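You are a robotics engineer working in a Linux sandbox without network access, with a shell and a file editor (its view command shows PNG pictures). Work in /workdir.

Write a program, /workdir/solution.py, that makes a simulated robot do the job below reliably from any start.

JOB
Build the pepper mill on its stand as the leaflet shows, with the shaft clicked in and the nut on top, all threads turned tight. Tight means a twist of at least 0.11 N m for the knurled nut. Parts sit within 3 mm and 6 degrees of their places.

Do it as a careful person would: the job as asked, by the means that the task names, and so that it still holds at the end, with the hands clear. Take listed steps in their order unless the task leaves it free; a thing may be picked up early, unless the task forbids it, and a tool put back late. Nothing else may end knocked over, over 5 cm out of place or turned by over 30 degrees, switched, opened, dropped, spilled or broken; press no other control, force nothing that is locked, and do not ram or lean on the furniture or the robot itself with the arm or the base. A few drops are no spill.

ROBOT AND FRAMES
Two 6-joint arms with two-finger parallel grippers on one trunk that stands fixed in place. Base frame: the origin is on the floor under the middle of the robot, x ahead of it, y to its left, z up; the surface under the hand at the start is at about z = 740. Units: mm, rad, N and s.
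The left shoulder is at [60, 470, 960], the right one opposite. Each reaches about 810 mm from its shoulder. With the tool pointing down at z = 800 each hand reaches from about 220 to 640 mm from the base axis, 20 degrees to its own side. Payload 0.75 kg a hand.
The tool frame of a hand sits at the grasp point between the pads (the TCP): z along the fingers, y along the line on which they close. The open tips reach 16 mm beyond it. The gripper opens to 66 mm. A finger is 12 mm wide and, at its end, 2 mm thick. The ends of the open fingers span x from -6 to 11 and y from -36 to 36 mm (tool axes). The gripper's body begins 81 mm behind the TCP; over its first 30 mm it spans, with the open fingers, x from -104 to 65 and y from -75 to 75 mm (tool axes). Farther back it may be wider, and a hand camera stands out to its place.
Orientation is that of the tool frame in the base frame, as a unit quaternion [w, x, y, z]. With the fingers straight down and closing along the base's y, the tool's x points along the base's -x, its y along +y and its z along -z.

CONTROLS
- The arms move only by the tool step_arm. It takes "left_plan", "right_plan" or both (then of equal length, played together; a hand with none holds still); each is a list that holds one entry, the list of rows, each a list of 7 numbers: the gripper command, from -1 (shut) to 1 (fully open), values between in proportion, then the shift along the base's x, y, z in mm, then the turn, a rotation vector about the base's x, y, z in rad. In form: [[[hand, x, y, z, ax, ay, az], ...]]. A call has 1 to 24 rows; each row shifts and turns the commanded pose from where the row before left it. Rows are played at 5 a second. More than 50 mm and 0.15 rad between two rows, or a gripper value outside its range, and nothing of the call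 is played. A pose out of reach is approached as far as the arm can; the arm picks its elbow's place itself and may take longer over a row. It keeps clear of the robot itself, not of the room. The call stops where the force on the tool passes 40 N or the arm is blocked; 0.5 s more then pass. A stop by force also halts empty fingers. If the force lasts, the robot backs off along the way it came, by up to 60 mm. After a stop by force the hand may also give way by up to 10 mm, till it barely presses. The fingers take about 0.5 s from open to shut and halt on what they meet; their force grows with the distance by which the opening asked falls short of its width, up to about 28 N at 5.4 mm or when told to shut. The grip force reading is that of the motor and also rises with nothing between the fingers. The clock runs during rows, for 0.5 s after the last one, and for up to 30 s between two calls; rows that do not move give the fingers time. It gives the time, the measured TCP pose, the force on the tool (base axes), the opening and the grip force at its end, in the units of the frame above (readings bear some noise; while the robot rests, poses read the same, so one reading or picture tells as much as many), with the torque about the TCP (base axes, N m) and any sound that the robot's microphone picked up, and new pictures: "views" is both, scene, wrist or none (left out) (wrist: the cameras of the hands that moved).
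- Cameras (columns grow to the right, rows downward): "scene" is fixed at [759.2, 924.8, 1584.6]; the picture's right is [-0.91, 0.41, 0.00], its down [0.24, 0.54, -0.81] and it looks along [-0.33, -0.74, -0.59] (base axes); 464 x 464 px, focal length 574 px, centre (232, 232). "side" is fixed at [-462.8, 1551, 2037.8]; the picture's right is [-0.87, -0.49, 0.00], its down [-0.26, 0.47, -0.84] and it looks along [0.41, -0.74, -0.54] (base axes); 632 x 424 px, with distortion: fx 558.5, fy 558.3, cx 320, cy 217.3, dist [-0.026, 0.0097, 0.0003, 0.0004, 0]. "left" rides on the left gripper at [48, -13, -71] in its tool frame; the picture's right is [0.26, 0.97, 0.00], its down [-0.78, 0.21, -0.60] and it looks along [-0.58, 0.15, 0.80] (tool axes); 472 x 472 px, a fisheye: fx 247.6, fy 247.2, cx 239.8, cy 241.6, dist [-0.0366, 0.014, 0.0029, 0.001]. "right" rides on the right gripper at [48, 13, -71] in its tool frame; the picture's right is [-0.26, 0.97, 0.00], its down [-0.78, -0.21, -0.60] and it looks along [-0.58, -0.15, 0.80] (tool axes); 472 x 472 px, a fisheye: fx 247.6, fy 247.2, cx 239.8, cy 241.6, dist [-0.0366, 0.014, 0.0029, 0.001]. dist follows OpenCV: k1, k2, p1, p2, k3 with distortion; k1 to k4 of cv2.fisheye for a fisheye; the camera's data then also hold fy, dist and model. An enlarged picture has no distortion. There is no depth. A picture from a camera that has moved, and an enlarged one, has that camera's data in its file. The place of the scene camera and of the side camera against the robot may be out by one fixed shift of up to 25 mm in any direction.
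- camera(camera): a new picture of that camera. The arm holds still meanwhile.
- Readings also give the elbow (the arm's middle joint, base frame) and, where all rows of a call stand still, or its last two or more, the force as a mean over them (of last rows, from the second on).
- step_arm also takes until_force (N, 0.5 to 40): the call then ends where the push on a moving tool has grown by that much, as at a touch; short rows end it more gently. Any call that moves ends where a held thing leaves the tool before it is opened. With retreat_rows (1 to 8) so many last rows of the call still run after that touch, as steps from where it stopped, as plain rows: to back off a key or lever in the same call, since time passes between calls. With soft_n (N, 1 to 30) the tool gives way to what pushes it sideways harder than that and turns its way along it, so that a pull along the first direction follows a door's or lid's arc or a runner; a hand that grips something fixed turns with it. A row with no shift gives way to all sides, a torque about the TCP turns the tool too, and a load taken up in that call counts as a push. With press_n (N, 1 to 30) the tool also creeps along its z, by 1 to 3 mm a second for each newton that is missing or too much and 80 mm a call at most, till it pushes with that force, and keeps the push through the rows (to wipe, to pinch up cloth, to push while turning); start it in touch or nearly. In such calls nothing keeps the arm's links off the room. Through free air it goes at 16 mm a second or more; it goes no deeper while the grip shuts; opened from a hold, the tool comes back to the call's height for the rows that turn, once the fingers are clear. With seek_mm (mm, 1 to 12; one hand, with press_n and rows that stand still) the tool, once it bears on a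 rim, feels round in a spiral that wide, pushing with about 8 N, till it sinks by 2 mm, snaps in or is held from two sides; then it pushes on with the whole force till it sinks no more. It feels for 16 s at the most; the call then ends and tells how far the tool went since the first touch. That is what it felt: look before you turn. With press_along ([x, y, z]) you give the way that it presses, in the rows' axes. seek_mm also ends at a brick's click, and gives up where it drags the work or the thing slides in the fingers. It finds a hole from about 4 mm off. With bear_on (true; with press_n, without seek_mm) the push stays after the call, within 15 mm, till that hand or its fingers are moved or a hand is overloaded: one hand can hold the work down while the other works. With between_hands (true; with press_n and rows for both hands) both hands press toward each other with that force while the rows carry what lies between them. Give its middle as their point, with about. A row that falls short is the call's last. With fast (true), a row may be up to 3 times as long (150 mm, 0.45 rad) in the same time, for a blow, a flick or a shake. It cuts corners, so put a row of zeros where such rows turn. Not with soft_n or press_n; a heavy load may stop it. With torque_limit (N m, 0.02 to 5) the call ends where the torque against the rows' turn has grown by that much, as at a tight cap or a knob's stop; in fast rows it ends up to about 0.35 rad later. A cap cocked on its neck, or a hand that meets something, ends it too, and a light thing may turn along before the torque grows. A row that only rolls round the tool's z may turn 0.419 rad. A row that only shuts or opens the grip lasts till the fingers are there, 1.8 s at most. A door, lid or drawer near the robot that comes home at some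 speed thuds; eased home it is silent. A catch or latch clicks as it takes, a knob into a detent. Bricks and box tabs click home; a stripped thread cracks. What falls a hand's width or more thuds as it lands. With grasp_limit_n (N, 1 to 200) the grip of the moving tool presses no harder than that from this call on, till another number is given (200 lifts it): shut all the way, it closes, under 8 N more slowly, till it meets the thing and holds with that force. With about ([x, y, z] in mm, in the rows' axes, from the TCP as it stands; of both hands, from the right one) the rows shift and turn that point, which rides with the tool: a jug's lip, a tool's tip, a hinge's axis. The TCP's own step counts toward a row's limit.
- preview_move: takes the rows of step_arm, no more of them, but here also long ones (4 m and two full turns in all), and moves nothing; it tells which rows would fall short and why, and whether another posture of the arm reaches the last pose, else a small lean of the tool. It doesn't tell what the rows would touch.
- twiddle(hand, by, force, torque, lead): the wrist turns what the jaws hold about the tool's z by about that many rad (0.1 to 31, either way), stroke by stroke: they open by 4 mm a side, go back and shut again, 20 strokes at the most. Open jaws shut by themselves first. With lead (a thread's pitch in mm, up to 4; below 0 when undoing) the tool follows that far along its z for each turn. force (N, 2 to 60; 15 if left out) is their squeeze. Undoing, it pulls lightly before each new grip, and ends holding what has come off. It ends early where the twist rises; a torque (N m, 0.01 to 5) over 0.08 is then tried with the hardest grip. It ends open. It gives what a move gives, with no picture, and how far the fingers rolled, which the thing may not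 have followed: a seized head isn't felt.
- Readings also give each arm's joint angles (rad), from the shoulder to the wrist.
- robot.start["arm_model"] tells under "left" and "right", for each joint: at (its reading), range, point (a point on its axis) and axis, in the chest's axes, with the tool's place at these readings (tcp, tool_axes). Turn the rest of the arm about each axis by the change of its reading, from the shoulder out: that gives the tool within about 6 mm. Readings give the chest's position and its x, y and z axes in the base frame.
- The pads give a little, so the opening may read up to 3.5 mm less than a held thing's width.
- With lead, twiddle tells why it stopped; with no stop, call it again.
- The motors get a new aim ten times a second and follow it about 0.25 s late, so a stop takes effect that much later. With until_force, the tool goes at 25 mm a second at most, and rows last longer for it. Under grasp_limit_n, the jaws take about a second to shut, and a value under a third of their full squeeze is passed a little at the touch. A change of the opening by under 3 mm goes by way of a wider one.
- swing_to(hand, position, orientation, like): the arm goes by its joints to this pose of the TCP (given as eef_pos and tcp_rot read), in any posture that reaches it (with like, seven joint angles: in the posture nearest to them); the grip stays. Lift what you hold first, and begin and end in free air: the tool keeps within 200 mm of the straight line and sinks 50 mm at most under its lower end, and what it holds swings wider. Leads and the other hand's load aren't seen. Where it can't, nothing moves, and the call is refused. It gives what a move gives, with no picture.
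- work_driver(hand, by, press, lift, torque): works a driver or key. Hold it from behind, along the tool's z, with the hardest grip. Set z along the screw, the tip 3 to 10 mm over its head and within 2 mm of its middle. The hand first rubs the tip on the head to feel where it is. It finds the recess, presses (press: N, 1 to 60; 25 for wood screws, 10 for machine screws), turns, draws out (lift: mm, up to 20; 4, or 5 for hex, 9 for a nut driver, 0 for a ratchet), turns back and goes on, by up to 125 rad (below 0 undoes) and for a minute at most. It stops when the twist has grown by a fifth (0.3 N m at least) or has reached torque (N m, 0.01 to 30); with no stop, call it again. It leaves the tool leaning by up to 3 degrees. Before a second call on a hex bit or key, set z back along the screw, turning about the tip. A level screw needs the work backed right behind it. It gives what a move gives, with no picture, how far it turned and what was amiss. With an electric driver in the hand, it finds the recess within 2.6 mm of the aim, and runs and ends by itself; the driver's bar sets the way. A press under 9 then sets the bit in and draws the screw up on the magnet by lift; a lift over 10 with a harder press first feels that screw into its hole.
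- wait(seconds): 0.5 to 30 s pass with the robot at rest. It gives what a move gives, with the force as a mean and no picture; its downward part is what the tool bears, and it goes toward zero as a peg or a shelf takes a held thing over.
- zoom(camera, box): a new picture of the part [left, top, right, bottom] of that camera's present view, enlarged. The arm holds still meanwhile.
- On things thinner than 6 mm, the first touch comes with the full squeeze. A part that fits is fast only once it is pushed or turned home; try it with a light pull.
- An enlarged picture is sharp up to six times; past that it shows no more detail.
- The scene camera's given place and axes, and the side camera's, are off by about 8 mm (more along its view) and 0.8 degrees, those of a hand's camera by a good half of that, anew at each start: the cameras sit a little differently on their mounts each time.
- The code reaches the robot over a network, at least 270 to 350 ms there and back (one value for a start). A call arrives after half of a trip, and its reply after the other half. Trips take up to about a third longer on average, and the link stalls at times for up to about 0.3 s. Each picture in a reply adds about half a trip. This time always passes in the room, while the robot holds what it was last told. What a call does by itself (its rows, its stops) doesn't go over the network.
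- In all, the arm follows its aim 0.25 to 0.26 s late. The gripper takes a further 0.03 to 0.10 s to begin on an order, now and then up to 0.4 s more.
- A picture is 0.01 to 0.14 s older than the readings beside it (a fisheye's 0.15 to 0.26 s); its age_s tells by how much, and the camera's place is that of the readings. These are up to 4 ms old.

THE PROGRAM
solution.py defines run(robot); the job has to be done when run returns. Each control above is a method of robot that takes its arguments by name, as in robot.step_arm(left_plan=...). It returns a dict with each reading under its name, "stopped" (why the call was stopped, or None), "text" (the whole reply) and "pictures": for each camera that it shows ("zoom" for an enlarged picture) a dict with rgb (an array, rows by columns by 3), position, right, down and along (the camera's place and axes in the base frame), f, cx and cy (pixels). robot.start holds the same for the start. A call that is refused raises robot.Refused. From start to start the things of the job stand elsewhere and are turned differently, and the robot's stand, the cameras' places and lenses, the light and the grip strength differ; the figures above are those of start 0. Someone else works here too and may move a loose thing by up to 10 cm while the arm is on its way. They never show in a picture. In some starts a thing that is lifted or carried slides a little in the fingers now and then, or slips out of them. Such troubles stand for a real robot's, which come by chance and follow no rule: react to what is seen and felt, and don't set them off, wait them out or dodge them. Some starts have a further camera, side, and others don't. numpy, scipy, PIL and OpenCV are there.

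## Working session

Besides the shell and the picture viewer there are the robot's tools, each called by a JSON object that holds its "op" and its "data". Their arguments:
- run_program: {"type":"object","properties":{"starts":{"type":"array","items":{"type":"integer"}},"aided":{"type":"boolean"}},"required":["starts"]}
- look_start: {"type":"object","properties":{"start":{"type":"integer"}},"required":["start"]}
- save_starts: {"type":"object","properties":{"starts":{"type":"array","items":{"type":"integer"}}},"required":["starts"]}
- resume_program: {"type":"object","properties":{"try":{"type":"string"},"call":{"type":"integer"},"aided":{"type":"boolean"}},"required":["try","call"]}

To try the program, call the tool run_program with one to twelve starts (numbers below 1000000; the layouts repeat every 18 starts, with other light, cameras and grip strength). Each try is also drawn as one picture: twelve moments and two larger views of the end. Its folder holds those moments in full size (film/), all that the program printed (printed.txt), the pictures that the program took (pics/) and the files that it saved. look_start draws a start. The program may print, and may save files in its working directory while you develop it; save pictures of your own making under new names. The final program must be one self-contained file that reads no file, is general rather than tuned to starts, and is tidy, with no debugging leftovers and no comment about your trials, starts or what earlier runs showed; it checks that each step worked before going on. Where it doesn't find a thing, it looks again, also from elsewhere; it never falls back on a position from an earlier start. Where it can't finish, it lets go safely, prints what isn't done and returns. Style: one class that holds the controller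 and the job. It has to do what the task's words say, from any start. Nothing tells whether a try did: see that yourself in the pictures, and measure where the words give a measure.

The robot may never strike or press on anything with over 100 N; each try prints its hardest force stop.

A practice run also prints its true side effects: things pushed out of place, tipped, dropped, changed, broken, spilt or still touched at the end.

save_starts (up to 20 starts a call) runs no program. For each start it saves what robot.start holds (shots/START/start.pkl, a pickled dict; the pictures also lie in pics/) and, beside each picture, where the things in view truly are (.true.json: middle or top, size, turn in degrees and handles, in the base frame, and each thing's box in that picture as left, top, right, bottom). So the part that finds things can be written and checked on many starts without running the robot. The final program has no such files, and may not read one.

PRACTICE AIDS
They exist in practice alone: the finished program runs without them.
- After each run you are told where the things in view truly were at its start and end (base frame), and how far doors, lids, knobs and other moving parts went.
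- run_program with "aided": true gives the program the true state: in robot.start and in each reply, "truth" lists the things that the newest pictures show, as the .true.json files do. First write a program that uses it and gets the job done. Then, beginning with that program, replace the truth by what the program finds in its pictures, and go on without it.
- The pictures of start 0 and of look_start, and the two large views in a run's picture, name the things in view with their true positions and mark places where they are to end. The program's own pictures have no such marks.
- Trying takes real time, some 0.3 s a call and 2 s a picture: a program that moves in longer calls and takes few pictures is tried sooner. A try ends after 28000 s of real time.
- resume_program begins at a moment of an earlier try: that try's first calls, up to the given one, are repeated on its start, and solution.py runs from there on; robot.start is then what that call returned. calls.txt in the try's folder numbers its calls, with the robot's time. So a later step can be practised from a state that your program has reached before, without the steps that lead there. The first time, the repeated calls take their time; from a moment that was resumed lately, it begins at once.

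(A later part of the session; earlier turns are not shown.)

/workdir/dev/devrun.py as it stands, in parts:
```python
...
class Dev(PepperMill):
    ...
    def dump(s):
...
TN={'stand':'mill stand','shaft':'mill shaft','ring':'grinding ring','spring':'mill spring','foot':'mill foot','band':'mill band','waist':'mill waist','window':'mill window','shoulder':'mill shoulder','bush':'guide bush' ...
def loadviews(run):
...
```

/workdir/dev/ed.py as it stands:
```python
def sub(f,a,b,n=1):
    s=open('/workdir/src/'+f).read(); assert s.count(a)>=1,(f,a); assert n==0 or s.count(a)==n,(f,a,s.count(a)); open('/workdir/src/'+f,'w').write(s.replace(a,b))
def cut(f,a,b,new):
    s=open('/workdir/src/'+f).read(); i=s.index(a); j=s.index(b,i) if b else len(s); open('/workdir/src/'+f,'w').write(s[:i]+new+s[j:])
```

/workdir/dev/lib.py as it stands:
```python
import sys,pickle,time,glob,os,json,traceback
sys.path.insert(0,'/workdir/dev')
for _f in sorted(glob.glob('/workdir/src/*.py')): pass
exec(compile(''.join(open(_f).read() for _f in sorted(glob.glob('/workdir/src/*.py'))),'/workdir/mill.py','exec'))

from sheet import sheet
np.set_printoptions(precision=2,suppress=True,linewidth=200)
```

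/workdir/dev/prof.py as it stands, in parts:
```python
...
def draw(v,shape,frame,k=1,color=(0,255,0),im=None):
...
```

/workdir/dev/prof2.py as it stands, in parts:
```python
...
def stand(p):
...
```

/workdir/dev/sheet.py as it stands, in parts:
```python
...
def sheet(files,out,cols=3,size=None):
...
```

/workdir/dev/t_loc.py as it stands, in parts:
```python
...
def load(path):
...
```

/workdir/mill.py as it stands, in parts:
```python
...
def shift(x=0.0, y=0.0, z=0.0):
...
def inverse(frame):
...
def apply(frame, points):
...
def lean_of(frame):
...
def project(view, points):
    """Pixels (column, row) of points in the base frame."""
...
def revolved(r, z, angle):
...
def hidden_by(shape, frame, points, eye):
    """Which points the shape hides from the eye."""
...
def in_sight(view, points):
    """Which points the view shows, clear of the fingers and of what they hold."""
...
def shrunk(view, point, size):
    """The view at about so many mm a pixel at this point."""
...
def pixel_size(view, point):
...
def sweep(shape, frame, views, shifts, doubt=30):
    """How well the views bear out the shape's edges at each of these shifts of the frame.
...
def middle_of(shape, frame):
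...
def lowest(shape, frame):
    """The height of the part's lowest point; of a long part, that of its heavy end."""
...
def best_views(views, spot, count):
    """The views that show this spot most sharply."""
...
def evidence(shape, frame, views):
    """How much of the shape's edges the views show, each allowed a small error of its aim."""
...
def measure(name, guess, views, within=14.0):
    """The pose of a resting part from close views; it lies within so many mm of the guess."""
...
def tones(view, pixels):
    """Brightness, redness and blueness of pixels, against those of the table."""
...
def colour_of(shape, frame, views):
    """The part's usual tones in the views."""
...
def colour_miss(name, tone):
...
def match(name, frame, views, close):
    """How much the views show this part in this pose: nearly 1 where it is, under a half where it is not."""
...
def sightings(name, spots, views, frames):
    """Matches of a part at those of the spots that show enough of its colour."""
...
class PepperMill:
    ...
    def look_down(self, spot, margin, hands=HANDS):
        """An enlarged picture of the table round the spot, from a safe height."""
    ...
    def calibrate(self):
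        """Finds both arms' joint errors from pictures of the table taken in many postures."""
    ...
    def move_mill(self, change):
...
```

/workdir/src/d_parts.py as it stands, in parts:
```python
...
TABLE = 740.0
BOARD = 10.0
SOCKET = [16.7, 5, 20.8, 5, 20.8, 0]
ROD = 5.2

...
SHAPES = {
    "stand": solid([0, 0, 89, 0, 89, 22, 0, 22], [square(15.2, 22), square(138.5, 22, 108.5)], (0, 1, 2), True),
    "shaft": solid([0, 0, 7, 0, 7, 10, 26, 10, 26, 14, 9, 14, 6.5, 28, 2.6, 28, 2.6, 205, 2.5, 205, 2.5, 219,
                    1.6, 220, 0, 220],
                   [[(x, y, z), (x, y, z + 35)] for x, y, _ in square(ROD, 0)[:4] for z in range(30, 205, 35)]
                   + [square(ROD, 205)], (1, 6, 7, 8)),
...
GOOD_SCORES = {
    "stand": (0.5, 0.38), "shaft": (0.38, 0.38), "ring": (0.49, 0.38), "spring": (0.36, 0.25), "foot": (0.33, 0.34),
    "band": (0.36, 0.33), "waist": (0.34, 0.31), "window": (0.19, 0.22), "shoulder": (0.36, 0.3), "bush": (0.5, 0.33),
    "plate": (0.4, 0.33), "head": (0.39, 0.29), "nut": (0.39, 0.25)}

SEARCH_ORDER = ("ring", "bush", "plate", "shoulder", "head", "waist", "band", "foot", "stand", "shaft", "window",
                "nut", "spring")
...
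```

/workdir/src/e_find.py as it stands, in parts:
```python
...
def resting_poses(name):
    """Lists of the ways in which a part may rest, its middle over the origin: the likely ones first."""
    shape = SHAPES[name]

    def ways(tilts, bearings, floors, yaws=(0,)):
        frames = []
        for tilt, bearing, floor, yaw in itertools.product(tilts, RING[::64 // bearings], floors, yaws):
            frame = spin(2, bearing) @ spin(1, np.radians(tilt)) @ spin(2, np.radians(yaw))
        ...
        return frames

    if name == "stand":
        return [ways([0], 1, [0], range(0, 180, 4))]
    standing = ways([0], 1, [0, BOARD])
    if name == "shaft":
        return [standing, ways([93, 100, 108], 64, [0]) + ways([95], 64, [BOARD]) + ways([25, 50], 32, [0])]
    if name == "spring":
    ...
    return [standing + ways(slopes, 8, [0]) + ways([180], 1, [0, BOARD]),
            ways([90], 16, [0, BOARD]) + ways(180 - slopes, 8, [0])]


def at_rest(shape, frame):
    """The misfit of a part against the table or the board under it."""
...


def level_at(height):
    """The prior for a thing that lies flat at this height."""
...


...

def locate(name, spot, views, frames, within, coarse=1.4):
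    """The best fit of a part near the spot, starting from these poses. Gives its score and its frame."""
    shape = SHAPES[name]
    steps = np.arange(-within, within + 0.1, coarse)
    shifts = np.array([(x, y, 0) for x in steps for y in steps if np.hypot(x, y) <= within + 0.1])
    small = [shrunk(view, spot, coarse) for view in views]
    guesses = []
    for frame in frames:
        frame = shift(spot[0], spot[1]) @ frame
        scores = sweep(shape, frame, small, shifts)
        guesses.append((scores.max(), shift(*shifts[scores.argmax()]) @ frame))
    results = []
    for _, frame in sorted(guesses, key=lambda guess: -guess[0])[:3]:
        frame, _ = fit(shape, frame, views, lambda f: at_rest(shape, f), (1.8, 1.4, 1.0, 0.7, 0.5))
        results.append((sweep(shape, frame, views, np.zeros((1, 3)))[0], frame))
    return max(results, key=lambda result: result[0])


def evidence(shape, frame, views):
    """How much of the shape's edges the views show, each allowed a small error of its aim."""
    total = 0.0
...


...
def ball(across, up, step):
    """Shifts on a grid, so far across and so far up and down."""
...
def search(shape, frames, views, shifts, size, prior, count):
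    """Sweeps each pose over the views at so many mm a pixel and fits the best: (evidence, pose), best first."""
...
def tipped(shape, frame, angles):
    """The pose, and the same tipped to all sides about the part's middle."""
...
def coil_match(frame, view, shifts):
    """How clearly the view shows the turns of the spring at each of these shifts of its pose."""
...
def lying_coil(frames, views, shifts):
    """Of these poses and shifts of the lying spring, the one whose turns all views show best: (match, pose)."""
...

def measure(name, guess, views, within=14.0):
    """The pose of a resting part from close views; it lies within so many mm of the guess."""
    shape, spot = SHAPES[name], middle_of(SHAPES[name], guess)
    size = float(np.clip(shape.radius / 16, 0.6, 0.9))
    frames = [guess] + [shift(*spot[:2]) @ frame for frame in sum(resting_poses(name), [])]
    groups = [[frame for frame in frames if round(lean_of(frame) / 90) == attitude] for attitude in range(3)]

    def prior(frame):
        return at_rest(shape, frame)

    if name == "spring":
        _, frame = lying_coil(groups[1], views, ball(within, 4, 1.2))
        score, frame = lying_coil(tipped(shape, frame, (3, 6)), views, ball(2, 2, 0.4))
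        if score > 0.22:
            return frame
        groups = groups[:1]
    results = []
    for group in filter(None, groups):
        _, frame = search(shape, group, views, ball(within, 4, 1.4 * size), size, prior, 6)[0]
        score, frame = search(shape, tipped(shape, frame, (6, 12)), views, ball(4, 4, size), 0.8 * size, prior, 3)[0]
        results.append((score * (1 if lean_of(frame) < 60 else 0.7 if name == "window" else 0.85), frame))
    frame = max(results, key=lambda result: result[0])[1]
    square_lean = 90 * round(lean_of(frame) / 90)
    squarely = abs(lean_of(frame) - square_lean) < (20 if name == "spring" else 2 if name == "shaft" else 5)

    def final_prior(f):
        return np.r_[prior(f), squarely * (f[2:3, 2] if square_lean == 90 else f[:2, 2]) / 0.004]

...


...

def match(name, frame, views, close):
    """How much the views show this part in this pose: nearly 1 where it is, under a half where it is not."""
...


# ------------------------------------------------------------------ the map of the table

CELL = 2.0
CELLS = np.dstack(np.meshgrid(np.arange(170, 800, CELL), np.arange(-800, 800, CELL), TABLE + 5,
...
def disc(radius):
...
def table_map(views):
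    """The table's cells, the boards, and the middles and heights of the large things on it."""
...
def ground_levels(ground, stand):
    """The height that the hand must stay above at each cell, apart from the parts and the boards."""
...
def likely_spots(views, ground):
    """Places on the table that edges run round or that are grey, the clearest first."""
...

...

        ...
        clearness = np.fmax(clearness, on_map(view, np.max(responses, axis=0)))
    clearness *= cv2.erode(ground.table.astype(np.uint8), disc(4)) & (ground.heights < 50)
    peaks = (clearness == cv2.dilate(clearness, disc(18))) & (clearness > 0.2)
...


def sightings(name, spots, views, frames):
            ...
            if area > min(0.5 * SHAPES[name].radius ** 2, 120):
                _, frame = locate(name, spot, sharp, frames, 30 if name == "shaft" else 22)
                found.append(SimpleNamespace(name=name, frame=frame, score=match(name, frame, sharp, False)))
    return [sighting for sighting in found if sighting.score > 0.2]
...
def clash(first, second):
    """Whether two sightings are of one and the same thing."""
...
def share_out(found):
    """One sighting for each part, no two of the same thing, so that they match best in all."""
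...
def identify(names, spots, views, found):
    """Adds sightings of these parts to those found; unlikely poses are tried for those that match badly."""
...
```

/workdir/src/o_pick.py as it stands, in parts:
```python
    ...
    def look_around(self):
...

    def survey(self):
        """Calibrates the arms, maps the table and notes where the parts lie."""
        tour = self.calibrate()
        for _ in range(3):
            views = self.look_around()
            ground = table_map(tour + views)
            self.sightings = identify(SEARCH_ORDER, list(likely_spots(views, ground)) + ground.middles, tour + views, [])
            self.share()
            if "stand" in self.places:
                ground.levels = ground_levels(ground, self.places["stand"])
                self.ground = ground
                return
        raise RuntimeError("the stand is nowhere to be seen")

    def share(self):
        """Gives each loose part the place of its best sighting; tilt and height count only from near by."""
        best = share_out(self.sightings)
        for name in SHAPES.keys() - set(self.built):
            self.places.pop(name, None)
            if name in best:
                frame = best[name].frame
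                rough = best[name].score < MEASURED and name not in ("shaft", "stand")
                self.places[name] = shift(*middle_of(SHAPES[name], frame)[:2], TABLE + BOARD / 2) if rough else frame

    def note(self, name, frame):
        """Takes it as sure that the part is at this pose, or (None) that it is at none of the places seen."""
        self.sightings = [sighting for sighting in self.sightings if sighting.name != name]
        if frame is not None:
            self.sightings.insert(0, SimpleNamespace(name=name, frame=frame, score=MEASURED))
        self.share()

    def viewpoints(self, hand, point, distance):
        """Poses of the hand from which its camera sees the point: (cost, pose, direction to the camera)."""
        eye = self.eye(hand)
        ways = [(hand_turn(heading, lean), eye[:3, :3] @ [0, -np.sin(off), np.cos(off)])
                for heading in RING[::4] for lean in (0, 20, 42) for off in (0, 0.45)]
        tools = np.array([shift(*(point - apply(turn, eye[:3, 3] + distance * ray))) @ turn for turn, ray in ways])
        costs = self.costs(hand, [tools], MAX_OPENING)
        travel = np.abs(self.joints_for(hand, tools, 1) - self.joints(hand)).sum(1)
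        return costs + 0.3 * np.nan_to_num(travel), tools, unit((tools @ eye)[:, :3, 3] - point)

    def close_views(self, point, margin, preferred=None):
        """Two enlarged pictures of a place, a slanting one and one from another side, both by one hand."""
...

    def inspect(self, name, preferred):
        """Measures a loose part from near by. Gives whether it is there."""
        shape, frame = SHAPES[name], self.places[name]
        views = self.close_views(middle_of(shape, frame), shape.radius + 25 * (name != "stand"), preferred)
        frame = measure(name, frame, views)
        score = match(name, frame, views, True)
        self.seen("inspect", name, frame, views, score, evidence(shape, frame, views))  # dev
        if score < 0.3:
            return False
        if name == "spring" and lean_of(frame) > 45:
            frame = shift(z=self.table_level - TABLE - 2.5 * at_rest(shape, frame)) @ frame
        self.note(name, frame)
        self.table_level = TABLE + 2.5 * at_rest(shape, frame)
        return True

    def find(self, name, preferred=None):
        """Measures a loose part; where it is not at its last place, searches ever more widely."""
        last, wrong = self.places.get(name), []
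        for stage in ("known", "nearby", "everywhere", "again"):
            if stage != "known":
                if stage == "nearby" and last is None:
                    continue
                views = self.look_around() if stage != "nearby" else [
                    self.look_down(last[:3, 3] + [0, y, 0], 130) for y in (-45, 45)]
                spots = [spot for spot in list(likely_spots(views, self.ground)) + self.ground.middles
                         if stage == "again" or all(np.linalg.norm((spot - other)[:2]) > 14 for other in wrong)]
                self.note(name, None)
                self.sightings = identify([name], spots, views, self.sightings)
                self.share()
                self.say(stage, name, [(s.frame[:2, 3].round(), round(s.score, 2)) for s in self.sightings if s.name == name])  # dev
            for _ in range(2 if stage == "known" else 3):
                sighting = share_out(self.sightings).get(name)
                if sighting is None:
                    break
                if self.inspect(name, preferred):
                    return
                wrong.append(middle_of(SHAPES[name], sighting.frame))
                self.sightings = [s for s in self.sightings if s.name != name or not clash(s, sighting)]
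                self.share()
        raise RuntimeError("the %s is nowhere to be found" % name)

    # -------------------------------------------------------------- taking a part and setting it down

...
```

```bash
cd /workdir && cat > dev/mk_insp.py <<'E'
from devrun import *
out=[]
for d in sorted(glob.glob('runs/02[1-9]_*/views.pkl')):
    run=d.split('/')[1]; V=[v for v in loadviews(run) if v.get('tag')=='inspect']
    for a,b in zip(V[::2],V[1::2]):
        n,F=a['fit'][0]; t=b['truth'].get(TN[n])
        e=np.linalg.norm((apply(F,[0,0,SHAPES[n].height/2])-t['centre'])[:2]) if t else 999
        for v in (a,b): v['truth']={k:x for k,x in v['truth'].items() if k in(TN[n],'mill stand')}
        out.append(dict(run=run,name=n,frame=F,views=[a,b],e=e,t=t))
# thin out junk
keep=[];cnt={}
for o in out:
    k=(o['run'],o['name'],o['e']>25); cnt[k]=cnt.get(k,0)+1
    if cnt[k]<=(14 if o['e']>25 else 3): keep.append(o)
pickle.dump(keep,open('dev/insp.pkl','wb')); print(len(out),len(keep))
E
python3 dev/mk_insp.py; ls -la dev/insp.pkl
cat > dev/t_wood.py <<'E'
from devrun import *
import collections
O=pickle.load(open('dev/insp.pkl','rb'))
def wood_round(shape, frame, views):
    middle = middle_of(shape, frame)
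    ring = np.r_[middle[:2], lowest(shape, frame)] + revolved(max(shape.radius, min(shape.height / 2, 25)) + np.array([[5],[12]]), 0, RING).reshape(-1,3)
    shares = []
    for view in views:
        seen = in_sight(view, ring) & ~hidden_by(shape, frame, ring, view["frame"][:3, 3])
        if seen.sum()>8:
            tone = tones(view, project(view, ring[seen])[None])[0]
            shares.append(((tone[:,2]-tone[:,1]<0.14)&(np.abs(tone[:,1:]).max(1)<0.25)).mean())
    return np.mean(shares) if shares else 1
D=collections.defaultdict(lambda:[[],[]])
for o in O:
    n=o['name']; sh=SHAPES[n]; F=o['frame']; V=o['views']
    ev=[evidence(sh,F,[v]) for v in V]; m=colour_miss(n,colour_of(sh,F,V))
    D[n][int(o['e']>25)].append('%.2f(%.2f %.2f c%.0f w%.2f)'%(match(n,F,V,True),min(ev),max(ev),m,wood_round(sh,F,V)))
    for v in V:
        for k in [k for k in v if not isinstance(k,str) or k in('slopes','maps')]: del v[k]
for n,(a,b) in D.items():
    print(n,'T',len(a),*sorted(a)[:7],'| minw',min(x[-5:-1] for x in a)); 
    b=[x for x in b if x[0]!='-' and float(x[:4])>.2]
    if b: print('    J',*sorted(b)[::-1][:14])
E
python3 dev/t_wood.py
```

```text
411 261
-rw-r--r-- 1 agent agent 349766699 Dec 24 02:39 dev/insp.pkl
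stand T 13 0.98(0.36 0.39 c0 w0.69) 0.99(0.39 0.41 c1 w0.72) 0.99(0.40 0.40 c1 w0.66) 1.00(0.39 0.41 c1 w0.87) 1.00(0.39 0.43 c1 w0.89) 1.00(0.40 0.41 c1 w0.84) 1.02(0.38 0.41 c0 w0.82) | minw 0.65
    J 0.32(0.03 0.22 c0 w0.59)
shaft T 20 0.67(0.13 0.39 c0 w0.88) 0.72(0.24 0.32 c0 w0.97) 0.75(0.34 0.41 c5 w0.99) 0.82(0.44 0.51 c6 w0.95) 0.83(0.24 0.40 c0 w0.96) 0.86(0.44 0.45 c5 w0.97) 0.87(0.20 0.47 c0 w0.96) | minw 0.87
    J 0.59(0.20 0.28 c1 w0.74) 0.51(0.23 0.28 c3 w0.74) 0.45(0.13 0.28 c1 w0.39) 0.42(0.04 0.29 c0 w0.37) 0.41(0.20 0.22 c3 w0.37) 0.36(0.18 0.23 c3 w0.47) 0.34(0.17 0.22 c3 w0.65) 0.33(0.11 0.26 c3 w0.55) 0.33(0.09 0.16 c0 w0.59) 0.33(0.07 0.34 c4 w0.75) 0.32(0.19 0.23 c5 w0.70) 0.27(0.11 0.25 c4 w0.49) 0.27(0.08 0.31 c5 w0.80) 0.26(0.06 0.20 c1 w0.51)
ring T 11 0.75(0.37 0.40 c5 w1.00) 0.82(0.30 0.40 c2 w1.00) 0.83(0.34 0.39 c2 w0.98) 0.84(0.34 0.39 c2 w0.99) 0.84(0.35 0.38 c2 w1.00) 0.90(0.37 0.39 c2 w0.99) 0.92(0.37 0.40 c2 w0.97) | minw 0.96
spring T 15 -0.01(0.10 0.22 c2 w0.95) 0.03(0.10 0.26 c2 w0.94) 0.80(0.22 0.24 c2 w0.98) 0.83(0.19 0.24 c0 w0.97) 0.84(0.09 0.18 c3 w1.00) 0.87(0.22 0.23 c0 w0.96) 0.89(0.06 0.11 c4 w0.99) | minw 0.94
plate T 9 0.75(0.32 0.37 c7 w0.99) 0.77(0.36 0.37 c8 w0.98) 0.89(0.32 0.35 c2 w1.00) 0.90(0.30 0.34 c1 w1.00) 0.91(0.31 0.32 c1 w1.00) 0.98(0.32 0.35 c0 w0.99) 1.01(0.32 0.35 c0 w1.00) | minw 0.98
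    J 0.31(0.10 0.23 c4 w0.41)
foot T 15 0.40(0.09 0.33 c4 w1.00) 0.49(0.15 0.25 c2 w0.99) 0.55(0.23 0.30 c5 w1.00) 0.60(0.29 0.35 c9 w0.93) 0.66(0.18 0.30 c1 w1.00) 0.72(0.16 0.36 c1 w0.98) 0.74(0.31 0.35 c5 w0.99) | minw 0.76
band T 12 0.52(0.18 0.20 c1 w1.00) 0.58(0.28 0.35 c10 w1.00) 0.70(0.20 0.30 c1 w1.00) 0.80(0.34 0.38 c6 w0.99) 0.84(0.36 0.38 c5 w1.00) 0.93(0.33 0.37 c2 w1.00) 0.96(0.37 0.37 c2 w0.82) | minw 0.82
waist T 12 0.79(0.24 0.33 c2 w0.97) 0.85(0.28 0.33 c2 w0.98) 0.87(0.37 0.41 c5 w0.97) 0.91(0.35 0.40 c3 w0.93) 0.93(0.31 0.35 c2 w0.97) 0.93(0.35 0.38 c3 w0.99) 0.96(0.33 0.36 c2 w0.99) | minw 0.84
window T 16 0.44(0.11 0.12 c1 w0.88) 0.46(0.11 0.18 c4 w0.86) 0.51(0.13 0.14 c1 w0.65) 0.57(0.12 0.15 c1 w0.87) 0.64(0.17 0.19 c3 w0.73) 0.65(0.16 0.17 c2 w0.66) 0.86(0.23 0.24 c4 w0.82) | minw 0.65
shoulder T 11 0.70(0.30 0.32 c8 w0.99) 0.76(0.33 0.37 c8 w0.99) 0.79(0.36 0.36 c7 w0.99) 0.89(0.27 0.32 c1 w1.00) 0.89(0.34 0.34 c4 w0.99) 0.91(0.30 0.32 c2 w1.00) 0.91(0.33 0.35 c3 w0.89) | minw 0.89
bush T 8 0.90(0.33 0.33 c2 w0.95) 0.93(0.31 0.33 c0 w0.97) 0.99(0.31 0.35 c0 w1.00) 1.02(0.32 0.35 c0 w0.98) 1.02(0.33 0.36 c0 w0.99) 1.02(0.35 0.35 c1 w0.99) 1.06(0.33 0.37 c0 w0.96) | minw 0.95
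head T 9 0.73(0.27 0.31 c6 w0.98) 0.87(0.30 0.30 c3 w0.98) 0.89(0.30 0.31 c3 w0.98) 0.93(0.30 0.30 c2 w1.00) 0.94(0.28 0.31 c1 w0.98) 0.96(0.28 0.31 c1 w0.99) 1.01(0.30 0.32 c1 w1.00) | minw 0.90
nut T 9 0.47(0.19 0.26 c12 w0.99) 0.56(0.22 0.27 c12 w1.00) 0.58(0.29 0.30 c19 w0.85) 0.84(0.25 0.25 c3 w1.00) 0.87(0.19 0.27 c1 w1.00) 0.97(0.25 0.25 c0 w0.98) 1.01(0.24 0.28 c0 w0.98) | minw 0.85
    J 0.54(0.07 0.20 c0 w0.38) 0.53(0.07 0.20 c0 w0.40) 0.52(0.14 0.15 c1 w0.57) 0.51(0.06 0.20 c0 w0.36) 0.50(0.09 0.16 c0 w0.02) 0.48(0.08 0.23 c2 w0.30) 0.48(0.06 0.19 c0 w0.39) 0.38(0.07 0.17 c2 w0.03) 0.29(0.05 0.15 c2 w0.01) 0.28(0.06 0.22 c6 w0.30) 0.22(0.08 0.17 c6 w0.85)
```

```bash
cd /workdir && cat > dev/t_meas.py <<'E'
from devrun import *
O=[o for o in pickle.load(open('dev/insp.pkl','rb')) if o['e']<25 and (len(sys.argv)<3 or o['name'] in sys.argv[2:])]
rng=np.random.default_rng(int(sys.argv[1])); bad=0; t0=time.time()
for k,o in enumerate(O):
    n=o['name']; sh=SHAPES[n]; V=[dict(v) for v in o['views']]; t=o['t']
    if n=='shaft' or n=='stand': g=shift(*rng.normal(0,3,2))@o['frame']
    else: g=shift(*(middle_of(sh,o['frame'])[:2]+rng.normal(0,3,2)),TABLE+5)
    F=measure(n,g,V); e=apply(F,[0,0,sh.height/2])-t['centre']; L=lean_of(F)
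    if n in('spring','ring') and abs(180-L-t['tilt'])<abs(L-t['tilt']): L=180-L
    ev=[evidence(sh,F,[v]) for v in V]; m=match(n,F,V,True)
    if abs(L-t['tilt'])>2.5 or m<0.6 or np.linalg.norm(e)>11: print(k,o['run'],n,'e',e.round(1),'lean %.1f/%s'%(L,t['tilt']),'m %.2f'%m,np.round(ev,2),'old lean %.1f'%lean_of(o['frame']),flush=True); bad+=1
print(len(O),bad,time.time()-t0)
E
timeout 570 python3 dev/t_meas.py 0 shaft foot band window & timeout 570 python3 dev/t_meas.py 0 ring spring plate waist shoulder bush head nut > /tmp/m2; wait; cat /tmp/m2;  W=150 dev/lg 029_start41 'sight' | head -5
```

```text
2 021_start16 foot e [ 3.5 -3.4 -0.8] lean 0.1/0 m 0.50 [0.15 0.25] old lean 0.1
5 021_start16 window e [ 5.6 -2.6 -0.9] lean 0.1/0 m 0.45 [0.1  0.13] old lean 0.1
37 029_start42 foot e [ 7.3 -4.4 -1.3] lean 0.2/0 m 0.58 [0.24 0.3 ] old lean 0.2
51 029_start47 band e [ 3.7 -0.2  2.2] lean 12.3/13 m 0.55 [0.18 0.22] old lean 12.3
52 029_start47 window e [ 4.5 -0.5  1.7] lean 12.9/13 m 0.50 [0.1  0.16] old lean 12.9
56 029_start49 band e [3.2 2.7 0.8] lean 0.5/0 m 0.58 [0.3  0.33] old lean 0.5
58 029_start49 window e [4.7 3.2 0.6] lean 0.4/0 m 0.52 [0.18 0.14] old lean 0.4
63 7 164.24846267700195
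54 029_start44 nut e [ 4.9  1.  -0.3] lean 89.8/90 m 0.53 [0.2  0.27] old lean 89.8
55 029_start44 nut e [ 4.   1.3 -0.1] lean 89.7/90 m 0.50 [0.2  0.27] old lean 89.7
57 029_start47 spring e [1.7 1.5 1.2] lean 85.8/90 m 0.89 [0.04 0.12] old lean 85.8
74 029_start49 nut e [3.4 2.4 3. ] lean 89.6/90 m 0.58 [0.24 0.31] old lean 89.6
84 4 171.2923400402069
[148 238s] sight score 0.04 [-4.4 1.1 -0.9 -0. 0. 0.6] right v [50, 51]
[295 515s] sight score 0.07 [-6.4 2. 0.6 0. -0. -0.7] left v [82, 83]
[366 652s] sight score 0.04 [-3.5 2.8 -3.1 -0. 0. 0.5] right v [99, 100]
[716 1378s] sight score 0.04 [-4.5 0.6 -1.1 -0. 0. 0.6] right v [180, 181]
```

```bash
cd /workdir && cat > /tmp/e1.py <<'E'
import sys; sys.path.insert(0,'/workdir/dev')
from ed import *
sub('d_parts.py','BOARD = 10.0\n','BOARD = 10.0\nSTAND = 22.0\n')
sub('d_parts.py','''SEARCH_ORDER =''','''# The least match from near by for which a part counts as found.
LEAST_MATCH = {"stand": 0.55, "shaft": 0.55, "nut": 0.35, "window": 0.22}
# The tilts at which some parts rest on two of their rims.
RIM_TILTS = {"plate": [124], "nut": [45], "bush": [64]}

SEARCH_ORDER =''')
sub('e_find.py','''    standing = ways([0], 1, [0, BOARD])
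    if name == "shaft":
        return [standing,''','''    standing = ways([0], 1, [0, BOARD], (0, 30, 60) if name == "shaft" else (0,))
    if name == "shaft":
        return [standing,''')
sub('e_find.py','''ways([90], 16, [0, BOARD]) + ways(180 - slopes, 8, [0])]''','''ways([90] + RIM_TILTS.get(name, []), 16, [0, BOARD]) + ways(180 - slopes, 8, [0])]''')
cut('e_find.py','def at_rest(','def level_at(','''def floor_under(shape, frame):
    """The height over the table of what the part rests on: the table itself, a board or the stand."""
    return min((0, BOARD, STAND), key=lambda floor: abs(lowest(shape, frame) - TABLE - floor))


def at_rest(shape, frame):
    return (lowest(shape, frame) - TABLE - floor_under(shape, frame)) / 2.5


''')
sub('e_find.py','''        frame = shift(spot[0], spot[1]) @ frame
        scores = sweep(shape, frame, small, shifts)''','''        frame = shift(spot[0], spot[1], (STAND - BOARD) * (spot[2] > TABLE + STAND)) @ frame
        scores = sweep(shape, frame, small, shifts)''')
cut('e_find.py','def measure(','    square_lean =','''def measure(name, guess, views, within=14.0):
    """The pose of a resting part from close views; it lies within so many mm of the guess."""
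    shape, spot = SHAPES[name], middle_of(SHAPES[name], guess)
    size = float(np.clip(shape.radius / 16, 0.6, 0.9))
    rise = (STAND - BOARD) * (floor_under(shape, guess) == STAND)
    frames = [guess] + [shift(*spot[:2], rise) @ frame for frame in sum(resting_poses(name), [])]
    groups = [[frame for frame in frames if round(lean_of(frame) / 90) == attitude] for attitude in range(3)]

    def prior(frame):
        return at_rest(shape, frame)

    if name == "spring":
        _, frame = lying_coil(groups[1], views, ball(within, 4, 1.2))
        score, frame = lying_coil(tipped(shape, frame, (3, 6)), views, ball(2, 2, 0.4))
        if score > 0.22:
            return frame
        groups = groups[:1]
    score, frame = search(shape, [frame for frame in frames[1:] if lean_of(frame) < 1], views, ball(within, 4, 1.4 * size),
                          size, lambda f: np.r_[prior(f), f[:2, 2] / 0.01], 4)[0]
    results = [(score, frame)]
    for group in filter(None, groups):
        _, frame = search(shape, group, views, ball(within, 4, 1.4 * size), size, prior, 6)[0]
        score, frame = search(shape, tipped(shape, frame, (6, 12)), views, ball(4, 4, size), 0.8 * size, prior, 3)[0]
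        results.append((score * (1 if lean_of(frame) < 60 else 0.7 if name == "window" else 0.85), frame))
    frame = max(results, key=lambda result: result[0])[1]
''')
cut('e_find.py','def match(','''

# ------------------------------------------------------------------ the map''','''def wood_round(shape, frame, views):
    """The share of wood, or of the stand's top, round a part: a print or a cloth shows little of it."""
    circles = revolved(shape.radius + np.array([[5], [12]]), lowest(shape, frame), RING).reshape(-1, 3)
    circles[:, :2] += middle_of(shape, frame)[:2]
    shares = []
    for view in views:
        seen = in_sight(view, circles) & ~hidden_by(shape, frame, circles, view["frame"][:3, 3])
        if seen.sum() > 8:
            tone = tones(view, project(view, circles[seen])[None])[0]
            wood = (tone[:, 2] - tone[:, 1] < 0.14) & (np.abs(tone[:, 1:]).max(1) < 0.25)
            shares.append((wood | (colour_miss("stand", tone) < 4)).mean())
    return np.mean(shares) if shares else 1.0


def match(name, frame, views, close):
    """How much the views show this part in this pose: nearly 1 where it is, under a half where it is not."""
    shape = SHAPES[name]
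    if not close:
        edges = np.mean([sweep(shape, frame, [view], ball(1.2, 0, 0.8)).max() for view in views[:1] + views])
    elif name != "spring":
        edges = evidence(shape, frame, views)
    elif lean_of(frame) > 45:
        edges = 0.6 * lying_coil([frame], views, ball(1, 1, 0.5))[0]
    else:
        turns = max(coil_match(frame, view, ball(1, 1, 0.5)).max() for view in views)
        edges = min(evidence(shape, frame, views), 2 * turns - 0.12)
    miss = colour_miss(name, colour_of(shape, frame, views))
    bare = (0.65 if name in ("stand", "window") else 0.8) - wood_round(shape, frame, views)
    return min(edges / GOOD_SCORES[name][close], 1.1) - 0.3 * np.log(1 + miss / 4) - 1.2 * max(bare, 0)
''')
sub('e_find.py','''    clearness *= cv2.erode(ground.table.astype(np.uint8), disc(4)) & (ground.heights < 50)''','''    clearness *= cv2.erode((ground.table & (ground.heights < 50)).astype(np.uint8), disc(4))''')
E
python3 /tmp/e1.py; cat > dev/t_survey.py <<'E'
from devrun import *
for run in sys.argv[1:]:
    V=[]
    with open(f'runs/{run}/views.pkl','rb') as f:
        for k in range(34): V.append(pickle.load(f))
    T={}
    for v in V: T.update(v['truth'])
    t0=time.time(); g=table_map(V); sp=list(likely_spots(V[22:],g))+g.middles; S=identify(SEARCH_ORDER,sp,V,[]); B=share_out(S); out=[]
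    for n in SHAPES:
        c=np.array(T[TN[n]]['centre']); d=lambda s: np.linalg.norm((apply(s.frame,[0,0,SHAPES[n].height/2])-c)[:2])
        true=max([s.score for s in S if s.name==n and d(s)<30],default=0); junk=max([s.score for s in S if s.name==n and d(s)>=30],default=0)
        ok=n in B and d(B[n])<30
        if not ok or true<0.75 or junk>0.6: out.append('%s%s %.2f/%.2f%s'%('' if ok else 'WRONG ',n,true,junk,'' if ok else ' spot %.0f'%min(np.linalg.norm((p-c)[:2]) for p in sp)))
    print(run,len(sp),'%.0fs'%(time.time()-t0),'; '.join(out),flush=True)
E
(timeout 570 python3 dev/t_survey.py 029_start43 029_start47 029_start36 029_start38 029_start40 021_start0 021_start16 > /tmp/s1 2>&1 &  timeout 570 python3 dev/t_survey.py 029_start41 029_start42 029_start44 029_start49 029_start55 021_start8 021_start9 > /tmp/s2 2>&1; wait); cat /tmp/s1 /tmp/s2
```

```text
029_start43 48 169s WRONG shaft 0.36/0.58 spot 101; spring 1.00/0.88; foot 0.74/0.36; window 1.07/0.90; nut 1.04/0.70
029_start47 48 111s WRONG spring 0.55/0.88 spot 0; foot 0.72/0.45; window 1.04/0.64; WRONG nut 0.50/0.68 spot 12
029_start36 48 64s spring 1.09/0.86; window 1.07/0.83; shoulder 1.00/0.67; nut 1.00/0.67
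029_start38 48 76s shoulder 1.07/0.62; nut 0.88/0.65
029_start40 48 85s spring 1.04/0.77; shoulder 1.04/0.61; nut 1.08/0.68
029_start41 48 184s shaft 0.73/0.55; spring 0.91/0.90; window 0.74/0.63; shoulder 1.06/0.75; nut 1.07/0.71
029_start42 48 71s spring 1.06/0.84; waist 0.66/0.00; nut 1.09/0.77
029_start44 48 73s spring 0.98/0.83; nut 1.02/0.77
029_start49 48 74s spring 0.62/0.63; foot 0.67/0.59; window 0.91/0.79; nut 1.03/0.87
029_start55 48 79s spring 1.08/0.96; plate 0.96/0.60; nut 0.91/0.85
```

```bash
cd /workdir && cat > dev/t_one.py <<'E'
from devrun import *
from prof import draw
ims=[]
for a in sys.argv[1:]:
    run,n=a.split(':'); V=[]
    with open(f'runs/{run}/views.pkl','rb') as f:
        for k in range(34): V.append(pickle.load(f))
    T={}
    for v in V: T.update(v['truth'])
    t=T[TN[n]]; c=np.array(t['centre'],float); sh=SHAPES[n]
    if not os.path.exists(f'dev/sp_{run}.pkl'):
        g=table_map(V); pickle.dump((g,list(likely_spots(V[22:],g))+g.middles),open(f'dev/sp_{run}.pkl','wb'))
    g,sp=pickle.load(open(f'dev/sp_{run}.pkl','rb'))
    near_=[p for p in sp if np.linalg.norm((p-c)[:2])<(130 if n=='shaft' else 30)]
    print(a,t['centre'],t['tilt'],t['yaw'],np.round(near_))
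    S=sum([sightings(n,near_,V,fr) for fr in resting_poses(n)],[])
    for s in sorted(S,key=lambda s:-s.score)[:2]:
        m=middle_of(sh,s.frame); sv=best_views(V,m,3)
        print('  ',round(s.score,2),(apply(s.frame,[0,0,sh.height/2])-c).round(),'lean %.0f'%lean_of(s.frame),'edges',np.round([sweep(sh,s.frame,[v],ball(1.2,0,.8)).max() for v in sv],2),'col',colour_of(sh,s.frame,sv),'miss %.1f'%colour_miss(n,colour_of(sh,s.frame,sv)),'wood %.2f'%wood_round(sh,s.frame,sv),[round(float(pixel_size(v,m)),2) for v in sv])
    s=max(S,key=lambda s:s.score); m=middle_of(sh,s.frame)
    for v in best_views(V,m,3):
        im=draw(v,sh,s.frame,4); p=(project(v,m)*4).astype(int); r=int(4*(70 if n=='shaft' else 30)/pixel_size(v,m)); im=cv2.copyMakeBorder(im,r,r,r,r,0)
        ims.append(cv2.resize(im[p[1]:p[1]+2*r,p[0]:p[0]+2*r],(330,330)))
sheet(ims,'v/a.png',6,260)
E
python3 dev/t_one.py 029_start43:shaft 029_start47:nut 029_start47:spring 029_start49:spring
```

```text
029_start43:shaft [271.0, -139.0, 735.0] 108 -83.0 [[ 360.  -70.  755.]
 [ 370. -120.  755.]]
   0.51 [182.  89.  -3.] lean 110 edges [0.31 0.13 0.01] col [ 0.01 -0.02  0.06] miss 2.5 wood 0.92 [1.03, 1.55, 1.6]
   0.36 [-3. -0. 33.] lean 89 edges [0.19 0.29 0.28] col [-0.55 -0.08  0.13] miss 2.2 wood 0.98 [1.0, 1.54, 1.54]
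029_start47:nut [405.0, -287.0, 759.0] 0 124.0 [[ 394. -282.  755.]
 [ 394. -280.  755.]]
   0.5 [  0.  -8. -10.] lean 6 edges [0.36 0.34 0.42] col [-0.18 -0.02 -0.04] miss 13.7 wood 0.87 [1.06, 1.19, 1.59]
   0.46 [ 1. -7. -8.] lean 34 edges [0.36 0.31 0.25] col [-0.18 -0.03  0.  ] miss 9.4 wood 0.87 [1.06, 1.19, 1.59]
029_start47:spring [570.0, -394.0, 746.0] 90 98.0 [[ 570. -394.  755.]]
   0.55 [-5. -3.  3.] lean 3 edges [0.21 0.27 0.24] col [-0.39 -0.07  0.09] miss 1.7 wood 0.94 [1.07, 1.16, 1.68]
   0.43 [ 2. -7.  0.] lean 73 edges [0.24 0.34 0.2 ] col [-0.5  -0.02  0.04] miss 6.1 wood 0.89 [1.08, 1.17, 1.7]
029_start49:spring [317.0, -354.0, 751.0] 0 63.0 [[ 322. -354.  755.]]
   0.62 [  3. -11.  -3.] lean 10 edges [0.38 0.38 0.4 ] col [-0.55  0.03 -0.02] miss 13.7 wood 0.90 [1.01, 1.71, 1.74]
   0.35 [ 6. -5.  4.] lean 92 edges [0.24 0.19 0.21] col [-0.45 -0.01  0.04] miss 5.8 wood 0.92 [0.99, 1.68, 1.71]
```

View /workdir/v/a.png

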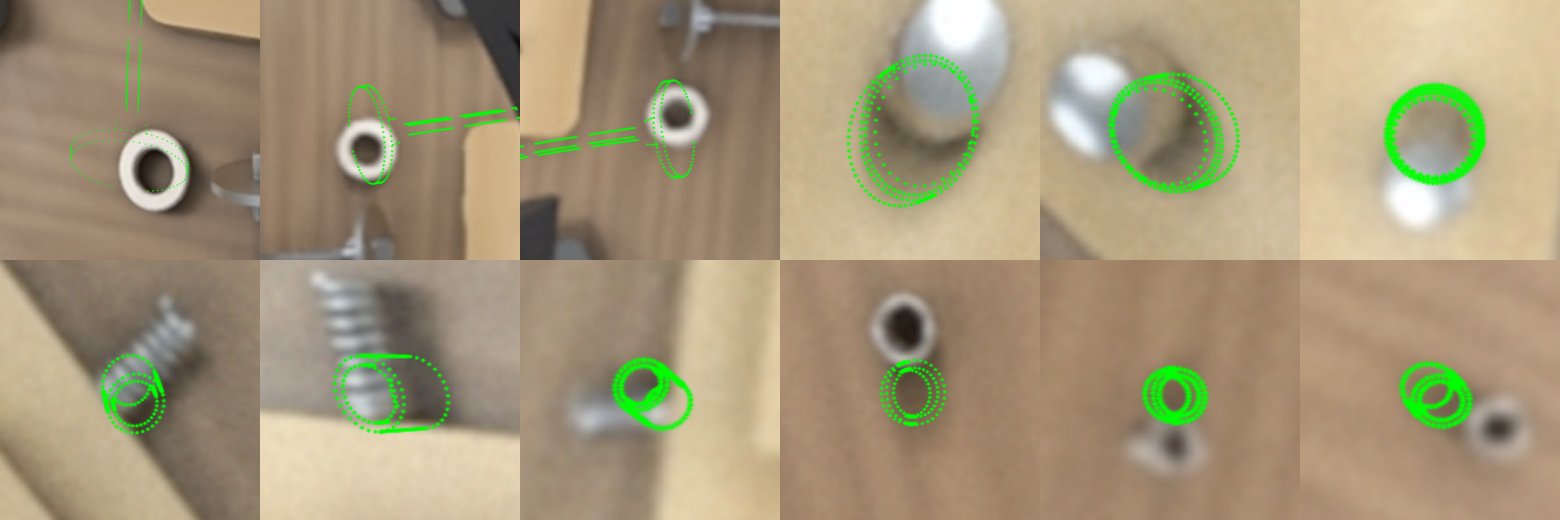

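```bash
cd /workdir && cat > /tmp/e2.py <<'E'
import sys; sys.path.insert(0,'/workdir/dev')
from ed import *
cut('e_find.py','def locate(','def evidence(','''def locate(name, spot, views, frames, within, coarse=1.4):
    """The best fit of a part near the spot, starting from these poses. Gives its match and its frame."""
    shape = SHAPES[name]
    shifts, small = ball(within, 0, coarse), [shrunk(view, spot, coarse) for view in views]
    patches = spot + shifts[:, None] + revolved(np.array([[0.3], [0.7]]) * shape.radius, 0, RING[::8]).reshape(-1, 3)
    tint = np.mean([colour_miss(name, tones(view, project(view, patches))) < 7 for view in small], axis=(0, 2))
    guesses = []
    for frame in frames:
        frame = shift(spot[0], spot[1], (STAND - BOARD) * (spot[2] > TABLE + STAND)) @ frame
        scores = sweep(shape, frame, small, shifts) + 0.2 * tint
        guesses.append((scores.max(), shift(*shifts[scores.argmax()]) @ frame))
    fits = [fit(shape, frame, views, lambda f: at_rest(shape, f), (1.8, 1.4, 1.0, 0.7, 0.5))[0]
            for _, frame in sorted(guesses, key=lambda guess: -guess[0])[:5 if name == "shaft" else 3]]
    return max(((match(name, frame, views, False), frame) for frame in fits), key=lambda result: result[0])


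''')
sub('e_find.py','''                _, frame = locate(name, spot, sharp, frames, 30 if name == "shaft" else 22)
                found.append(SimpleNamespace(name=name, frame=frame, score=match(name, frame, sharp, False)))''','''                score, frame = locate(name, spot, sharp, frames, 30 if name == "shaft" else 22)
                found.append(SimpleNamespace(name=name, frame=frame, score=score))''')
E
python3 /tmp/e2.py; python3 dev/t_one.py 029_start43:shaft 029_start47:nut 029_start47:spring 029_start49:spring 029_start41:shaft 029_start42:waist
```

```text
029_start43:shaft [271.0, -139.0, 735.0] 108 -83.0 [[ 360.  -70.  755.]
 [ 370. -120.  755.]]
   0.5 [193.  85.  17.] lean 100 edges [0.27 0.12 0.16] col [-0.07 -0.01  0.05] miss 2.9 wood 0.85 [1.02, 1.54, 1.58]
   0.49 [-5. -0. 25.] lean 93 edges [0.22 0.24 0.28] col [-0.46 -0.1   0.15] miss 1.3 wood 0.97 [1.01, 1.54, 1.55]
029_start47:nut [405.0, -287.0, 759.0] 0 124.0 [[ 394. -282.  755.]
 [ 394. -280.  755.]]
   0.86 [-0.  1.  3.] lean 28 edges [0.42 0.33 0.26] col [-0.01 -0.1   0.13] miss 0.9 wood 1.00 [1.03, 1.17, 1.54]
   0.82 [ 1.  3. -7.] lean 25 edges [0.41 0.25 0.27] col [-0.01 -0.11  0.14] miss 0.5 wood 0.98 [1.06, 1.19, 1.58]
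029_start47:spring [570.0, -394.0, 746.0] 90 98.0 [[ 570. -394.  755.]]
   0.63 [-5. -1. 15.] lean 7 edges [0.24 0.25 0.25] col [-0.27 -0.06  0.1 ] miss 0.9 wood 0.90 [1.04, 1.14, 1.64]
   0.62 [ 1. -0. 14.] lean 97 edges [0.25 0.27 0.15] col [-0.26 -0.08  0.12] miss 0.3 wood 0.93 [1.04, 1.14, 1.65]
029_start49:spring [317.0, -354.0, 751.0] 0 63.0 [[ 322. -354.  755.]]
   1.09 [4. 1. 8.] lean 4 edges [0.51 0.25 0.32] col [-0.28 -0.09  0.15] miss 0.1 wood 1.00 [0.98, 1.66, 1.7]
   0.35 [ 6. -5.  4.] lean 92 edges [0.24 0.19 0.21] col [-0.45 -0.01  0.04] miss 5.8 wood 0.92 [0.99, 1.68, 1.71]
029_start41:shaft [483.0, -544.0, 755.0] 96 -179.0 [[ 384. -558.  755.]
 [ 438. -592.  755.]
 [ 460. -602.  755.]
 [ 474. -644.  755.]
 [ 408. -576.  755.]
 [ 394. -608.  755.]
 [ 434. -646.  755.]
 [ 358. -558.  755.]
 [ 470. -450.  755.]
 [ 490. -466.  755.]
 [ 492. -520.  755.]
 [ 494. -594.  755.]]
   0.8 [5. 1. 1.] lean 96 edges [0.39 0.27 0.4 ] col [-0.57 -0.07  0.1 ] miss 2.7 wood 0.99 [1.07, 1.63, 1.65]
   0.72 [5. 2. 0.] lean 97 edges [0.39 0.26 0.4 ] col [-0.56 -0.07  0.09] miss 2.7 wood 0.98 [1.07, 1.63, 1.64]
029_start42:waist [494.0, 394.0, 775.0] 0 75.0 [[488. 396. 755.]
 [518. 400. 755.]]
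   0.76 [ 8. -3. -6.] lean 1 edges [0.37 0.36 0.39] col [-0.14  0.22 -0.07] miss 7.9 wood 0.83 [1.04, 1.07, 1.52]
   0.61 [ 7. -3. -8.] lean 1 edges [0.34 0.22 0.37] col [-0.14  0.22 -0.08] miss 7.6 wood 0.83 [1.05, 1.08, 1.53]
```

```bash
cd /workdir && cat > /tmp/e3.py <<'E'
import sys; sys.path.insert(0,'/workdir/dev')
from ed import *
cut('e_find.py','def floor_under(','def level_at(','''def at_rest(shape, frame, rise):
    """The misfit of a part against the table or the board under it, both raised by so much."""
    low = lowest(shape, frame) - TABLE - rise
    return (low - BOARD * (low > BOARD / 2)) / 2.5


''')
sub('e_find.py','''    shape = SHAPES[name]
    shifts, small = ball(within''','''    shape, rise = SHAPES[name], (STAND - BOARD) * (spot[2] > TABLE + STAND)
    shifts, small = ball(within''')
sub('e_find.py','shift(spot[0], spot[1], (STAND - BOARD) * (spot[2] > TABLE + STAND)) @ frame','shift(spot[0], spot[1], rise) @ frame')
sub('e_find.py','lambda f: at_rest(shape, f), (1.8','lambda f: at_rest(shape, f, rise), (1.8')
sub('e_find.py','def measure(name, guess, views, within=14.0):','def measure(name, guess, views, rise, within=14.0):')
sub('e_find.py','''    rise = (STAND - BOARD) * (floor_under(shape, guess) == STAND)
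''','')
sub('e_find.py','''        return at_rest(shape, frame)
''','''        return at_rest(shape, frame, rise)
''')
# the stand is kept out of the share-out once it is measured
cut('o_pick.py','    def survey(','    def viewpoints(','''    def survey(self):
        """Calibrates the arms, maps the table and notes where the parts lie."""
        tour = self.calibrate()
        for _ in range(3):
            views = self.look_around()
            ground = table_map(tour + views)
            self.sightings = identify(SEARCH_ORDER, list(likely_spots(views, ground)) + ground.middles, tour + views, [])
            if "stand" in share_out(self.sightings):
                self.places["stand"] = share_out(self.sightings)["stand"].frame
                ground.levels = ground_levels(ground, self.places["stand"])
                self.ground = ground
                self.share()
                return
        raise RuntimeError("the stand is nowhere to be seen")

    def rise_at(self, name, spot):
        """How much higher than on a board a part lies at this spot, which may be on the stand."""
        x, y, _ = np.abs(apply(inverse(self.places["stand"]), spot))
        return (STAND - BOARD) * (name != "stand" and x < 69 and y < 54)

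    def share(self):
        """Gives each loose part the place of its best sighting; tilt and height count only from near by."""
        best = share_out(self.sightings)
        if "stand" in best:
            self.move_mill(best["stand"].frame @ inverse(self.places["stand"]))
        for name in SEATS.keys() - set(self.built):
            self.places.pop(name, None)
            if name in best:
                frame, spot = best[name].frame, middle_of(SHAPES[name], best[name].frame)
                rough = shift(*spot[:2], TABLE + BOARD / 2 + self.rise_at(name, spot))
                self.places[name] = rough if best[name].score < MEASURED and name != "shaft" else frame

    def note(self, name, frame):
        """Takes it as sure that the part is at this pose, or (None) that it is at none of the places seen."""
        self.sightings = [sighting for sighting in self.sightings if sighting.name != name]
        if frame is not None and name == "stand":
            self.move_mill(frame @ inverse(self.places["stand"]))
        elif frame is not None:
            self.sightings.insert(0, SimpleNamespace(name=name, frame=frame, score=MEASURED))
        self.share()

''')
cut('o_pick.py','    def inspect(','    # -------------------------------------------------------------- taking','''    def inspect(self, name, preferred):
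        """Measures a loose part from near by. Gives whether it is there."""
        shape, frame = SHAPES[name], self.places[name]
        spot = middle_of(shape, frame)
        rise = self.rise_at(name, spot)
        views = self.close_views(spot, shape.radius + 25 * (name != "stand"), preferred, self.built)
        frame = measure(name, frame, views, rise)
        score = match(name, frame, views, True)
        self.seen("inspect", name, frame, views, score, evidence(shape, frame, views))  # dev
        if score < LEAST_MATCH.get(name, 0.3):
            return False
        if name == "spring" and lean_of(frame) > 45:
            frame = shift(z=self.table_level - TABLE - 2.5 * at_rest(shape, frame, rise)) @ frame
        self.note(name, frame)
        self.table_level = TABLE + 2.5 * at_rest(shape, frame, rise)
        return True

    def look_for(self, name, last, views, wrong):
        """Replaces the sightings of a part by those that these views give, away from the wrong spots."""
        spots = list(likely_spots(views, self.ground)) + self.ground.middles
        if name == "stand":
            spots = last[:3, 3] + ball(135, 0, 27) + 15 * UP
        spots = [spot + self.rise_at(name, spot) * UP for spot in spots
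                 if all(np.linalg.norm((spot - other)[:2]) > 14 for other in wrong)]
        self.note(name, None)
        self.sightings = identify([name], spots, views, self.sightings)
        self.share()
        self.say("sightings", name, [(s.frame[:2, 3].round().tolist(), round(float(s.score), 2)) for s in sorted(self.sightings, key=lambda s: -s.score) if s.name == name][:6])  # dev

    def find(self, name, preferred=None):
        """Measures a loose part; where it is not at its last place, searches ever more widely."""
        last, wrong = self.places.get(name), []
        if last is not None:
            if self.inspect(name, preferred):
                return
            around = middle_of(SHAPES[name], last) + revolved(50, 0, RING[4::22])
            self.look_for(name, last, [self.look_down(spot, 140) for spot in around], wrong)
        for stage in ("nearby", "everywhere", "again"):
            if stage != "nearby":
                self.look_for(name, last, self.look_around(), wrong * (stage != "again"))
            for _ in range(4):
                sighting = share_out(self.sightings).get(name)
                if sighting is None or sighting.score < (0.45 if stage == "nearby" else 0.25):
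                    break
                with contextlib.suppress(Unseen):
                    if self.inspect(name, preferred):
                        return
                wrong.append(middle_of(SHAPES[name], sighting.frame))
                self.sightings = [s for s in self.sightings if s.name != name or not clash(s, sighting)]
                self.share()
        raise Lost("the %s is nowhere to be found" % name)

''')
E
python3 /tmp/e3.py; grep -n "close_views\|look_down\|HANDS" src/[m-q]*.py
```

```text
src/m_ctl.py:20:        self.errors = {h: np.zeros(len(ERROR_SPREAD)) for h in HANDS}
src/m_ctl.py:21:        self.aim = {h: self.read_tool(h) for h in HANDS}
src/m_ctl.py:22:        self.drift = {h: np.zeros((2, 6)) for h in HANDS}
src/m_ctl.py:23:        self.grip = {h: 1.0 for h in HANDS}
src/m_ctl.py:24:        self.lens = {h: robot.start["pictures"][h] for h in HANDS}
src/m_ctl.py:25:        self.mount = {h: inverse(self.read_tool(h)) @ camera_frame(self.lens[h]) for h in HANDS}
src/m_ctl.py:195:    def look_down(self, spot, margin, hands=HANDS):
src/m_ctl.py:232:        for hand in HANDS:
src/m_ctl.py:235:        for hand in HANDS:
src/m_ctl.py:243:        for hand in HANDS:
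src/n_plan.py:49:                       for hand in HANDS}
src/n_plan.py:57:        for hand, frame in itertools.product(HANDS, sources):
src/o_pick.py:5:        return [self.look_down(spot, 150) for row in rows for spot in row]
src/o_pick.py:58:    def close_views(self, point, margin, preferred=None):
src/o_pick.py:63:            for hand, distance in itertools.product([views[0]["hand"]] if views else HANDS, (170, 220, 300)):
src/o_pick.py:89:        views = self.close_views(spot, shape.radius + 25 * (name != "stand"), preferred, self.built)
src/o_pick.py:120:            self.look_for(name, last, [self.look_down(spot, 140) for spot in around], wrong)
src/p_put.py:158:            views = self.close_views(middle_of(shape, guess), shape.radius + margin, self.last_hand)
src/p_put.py:175:        for hand, lean in itertools.product(HANDS, (0, -12, -24, -34, -42, -46)):
src/q_job.py:63:        for hand in HANDS:
```

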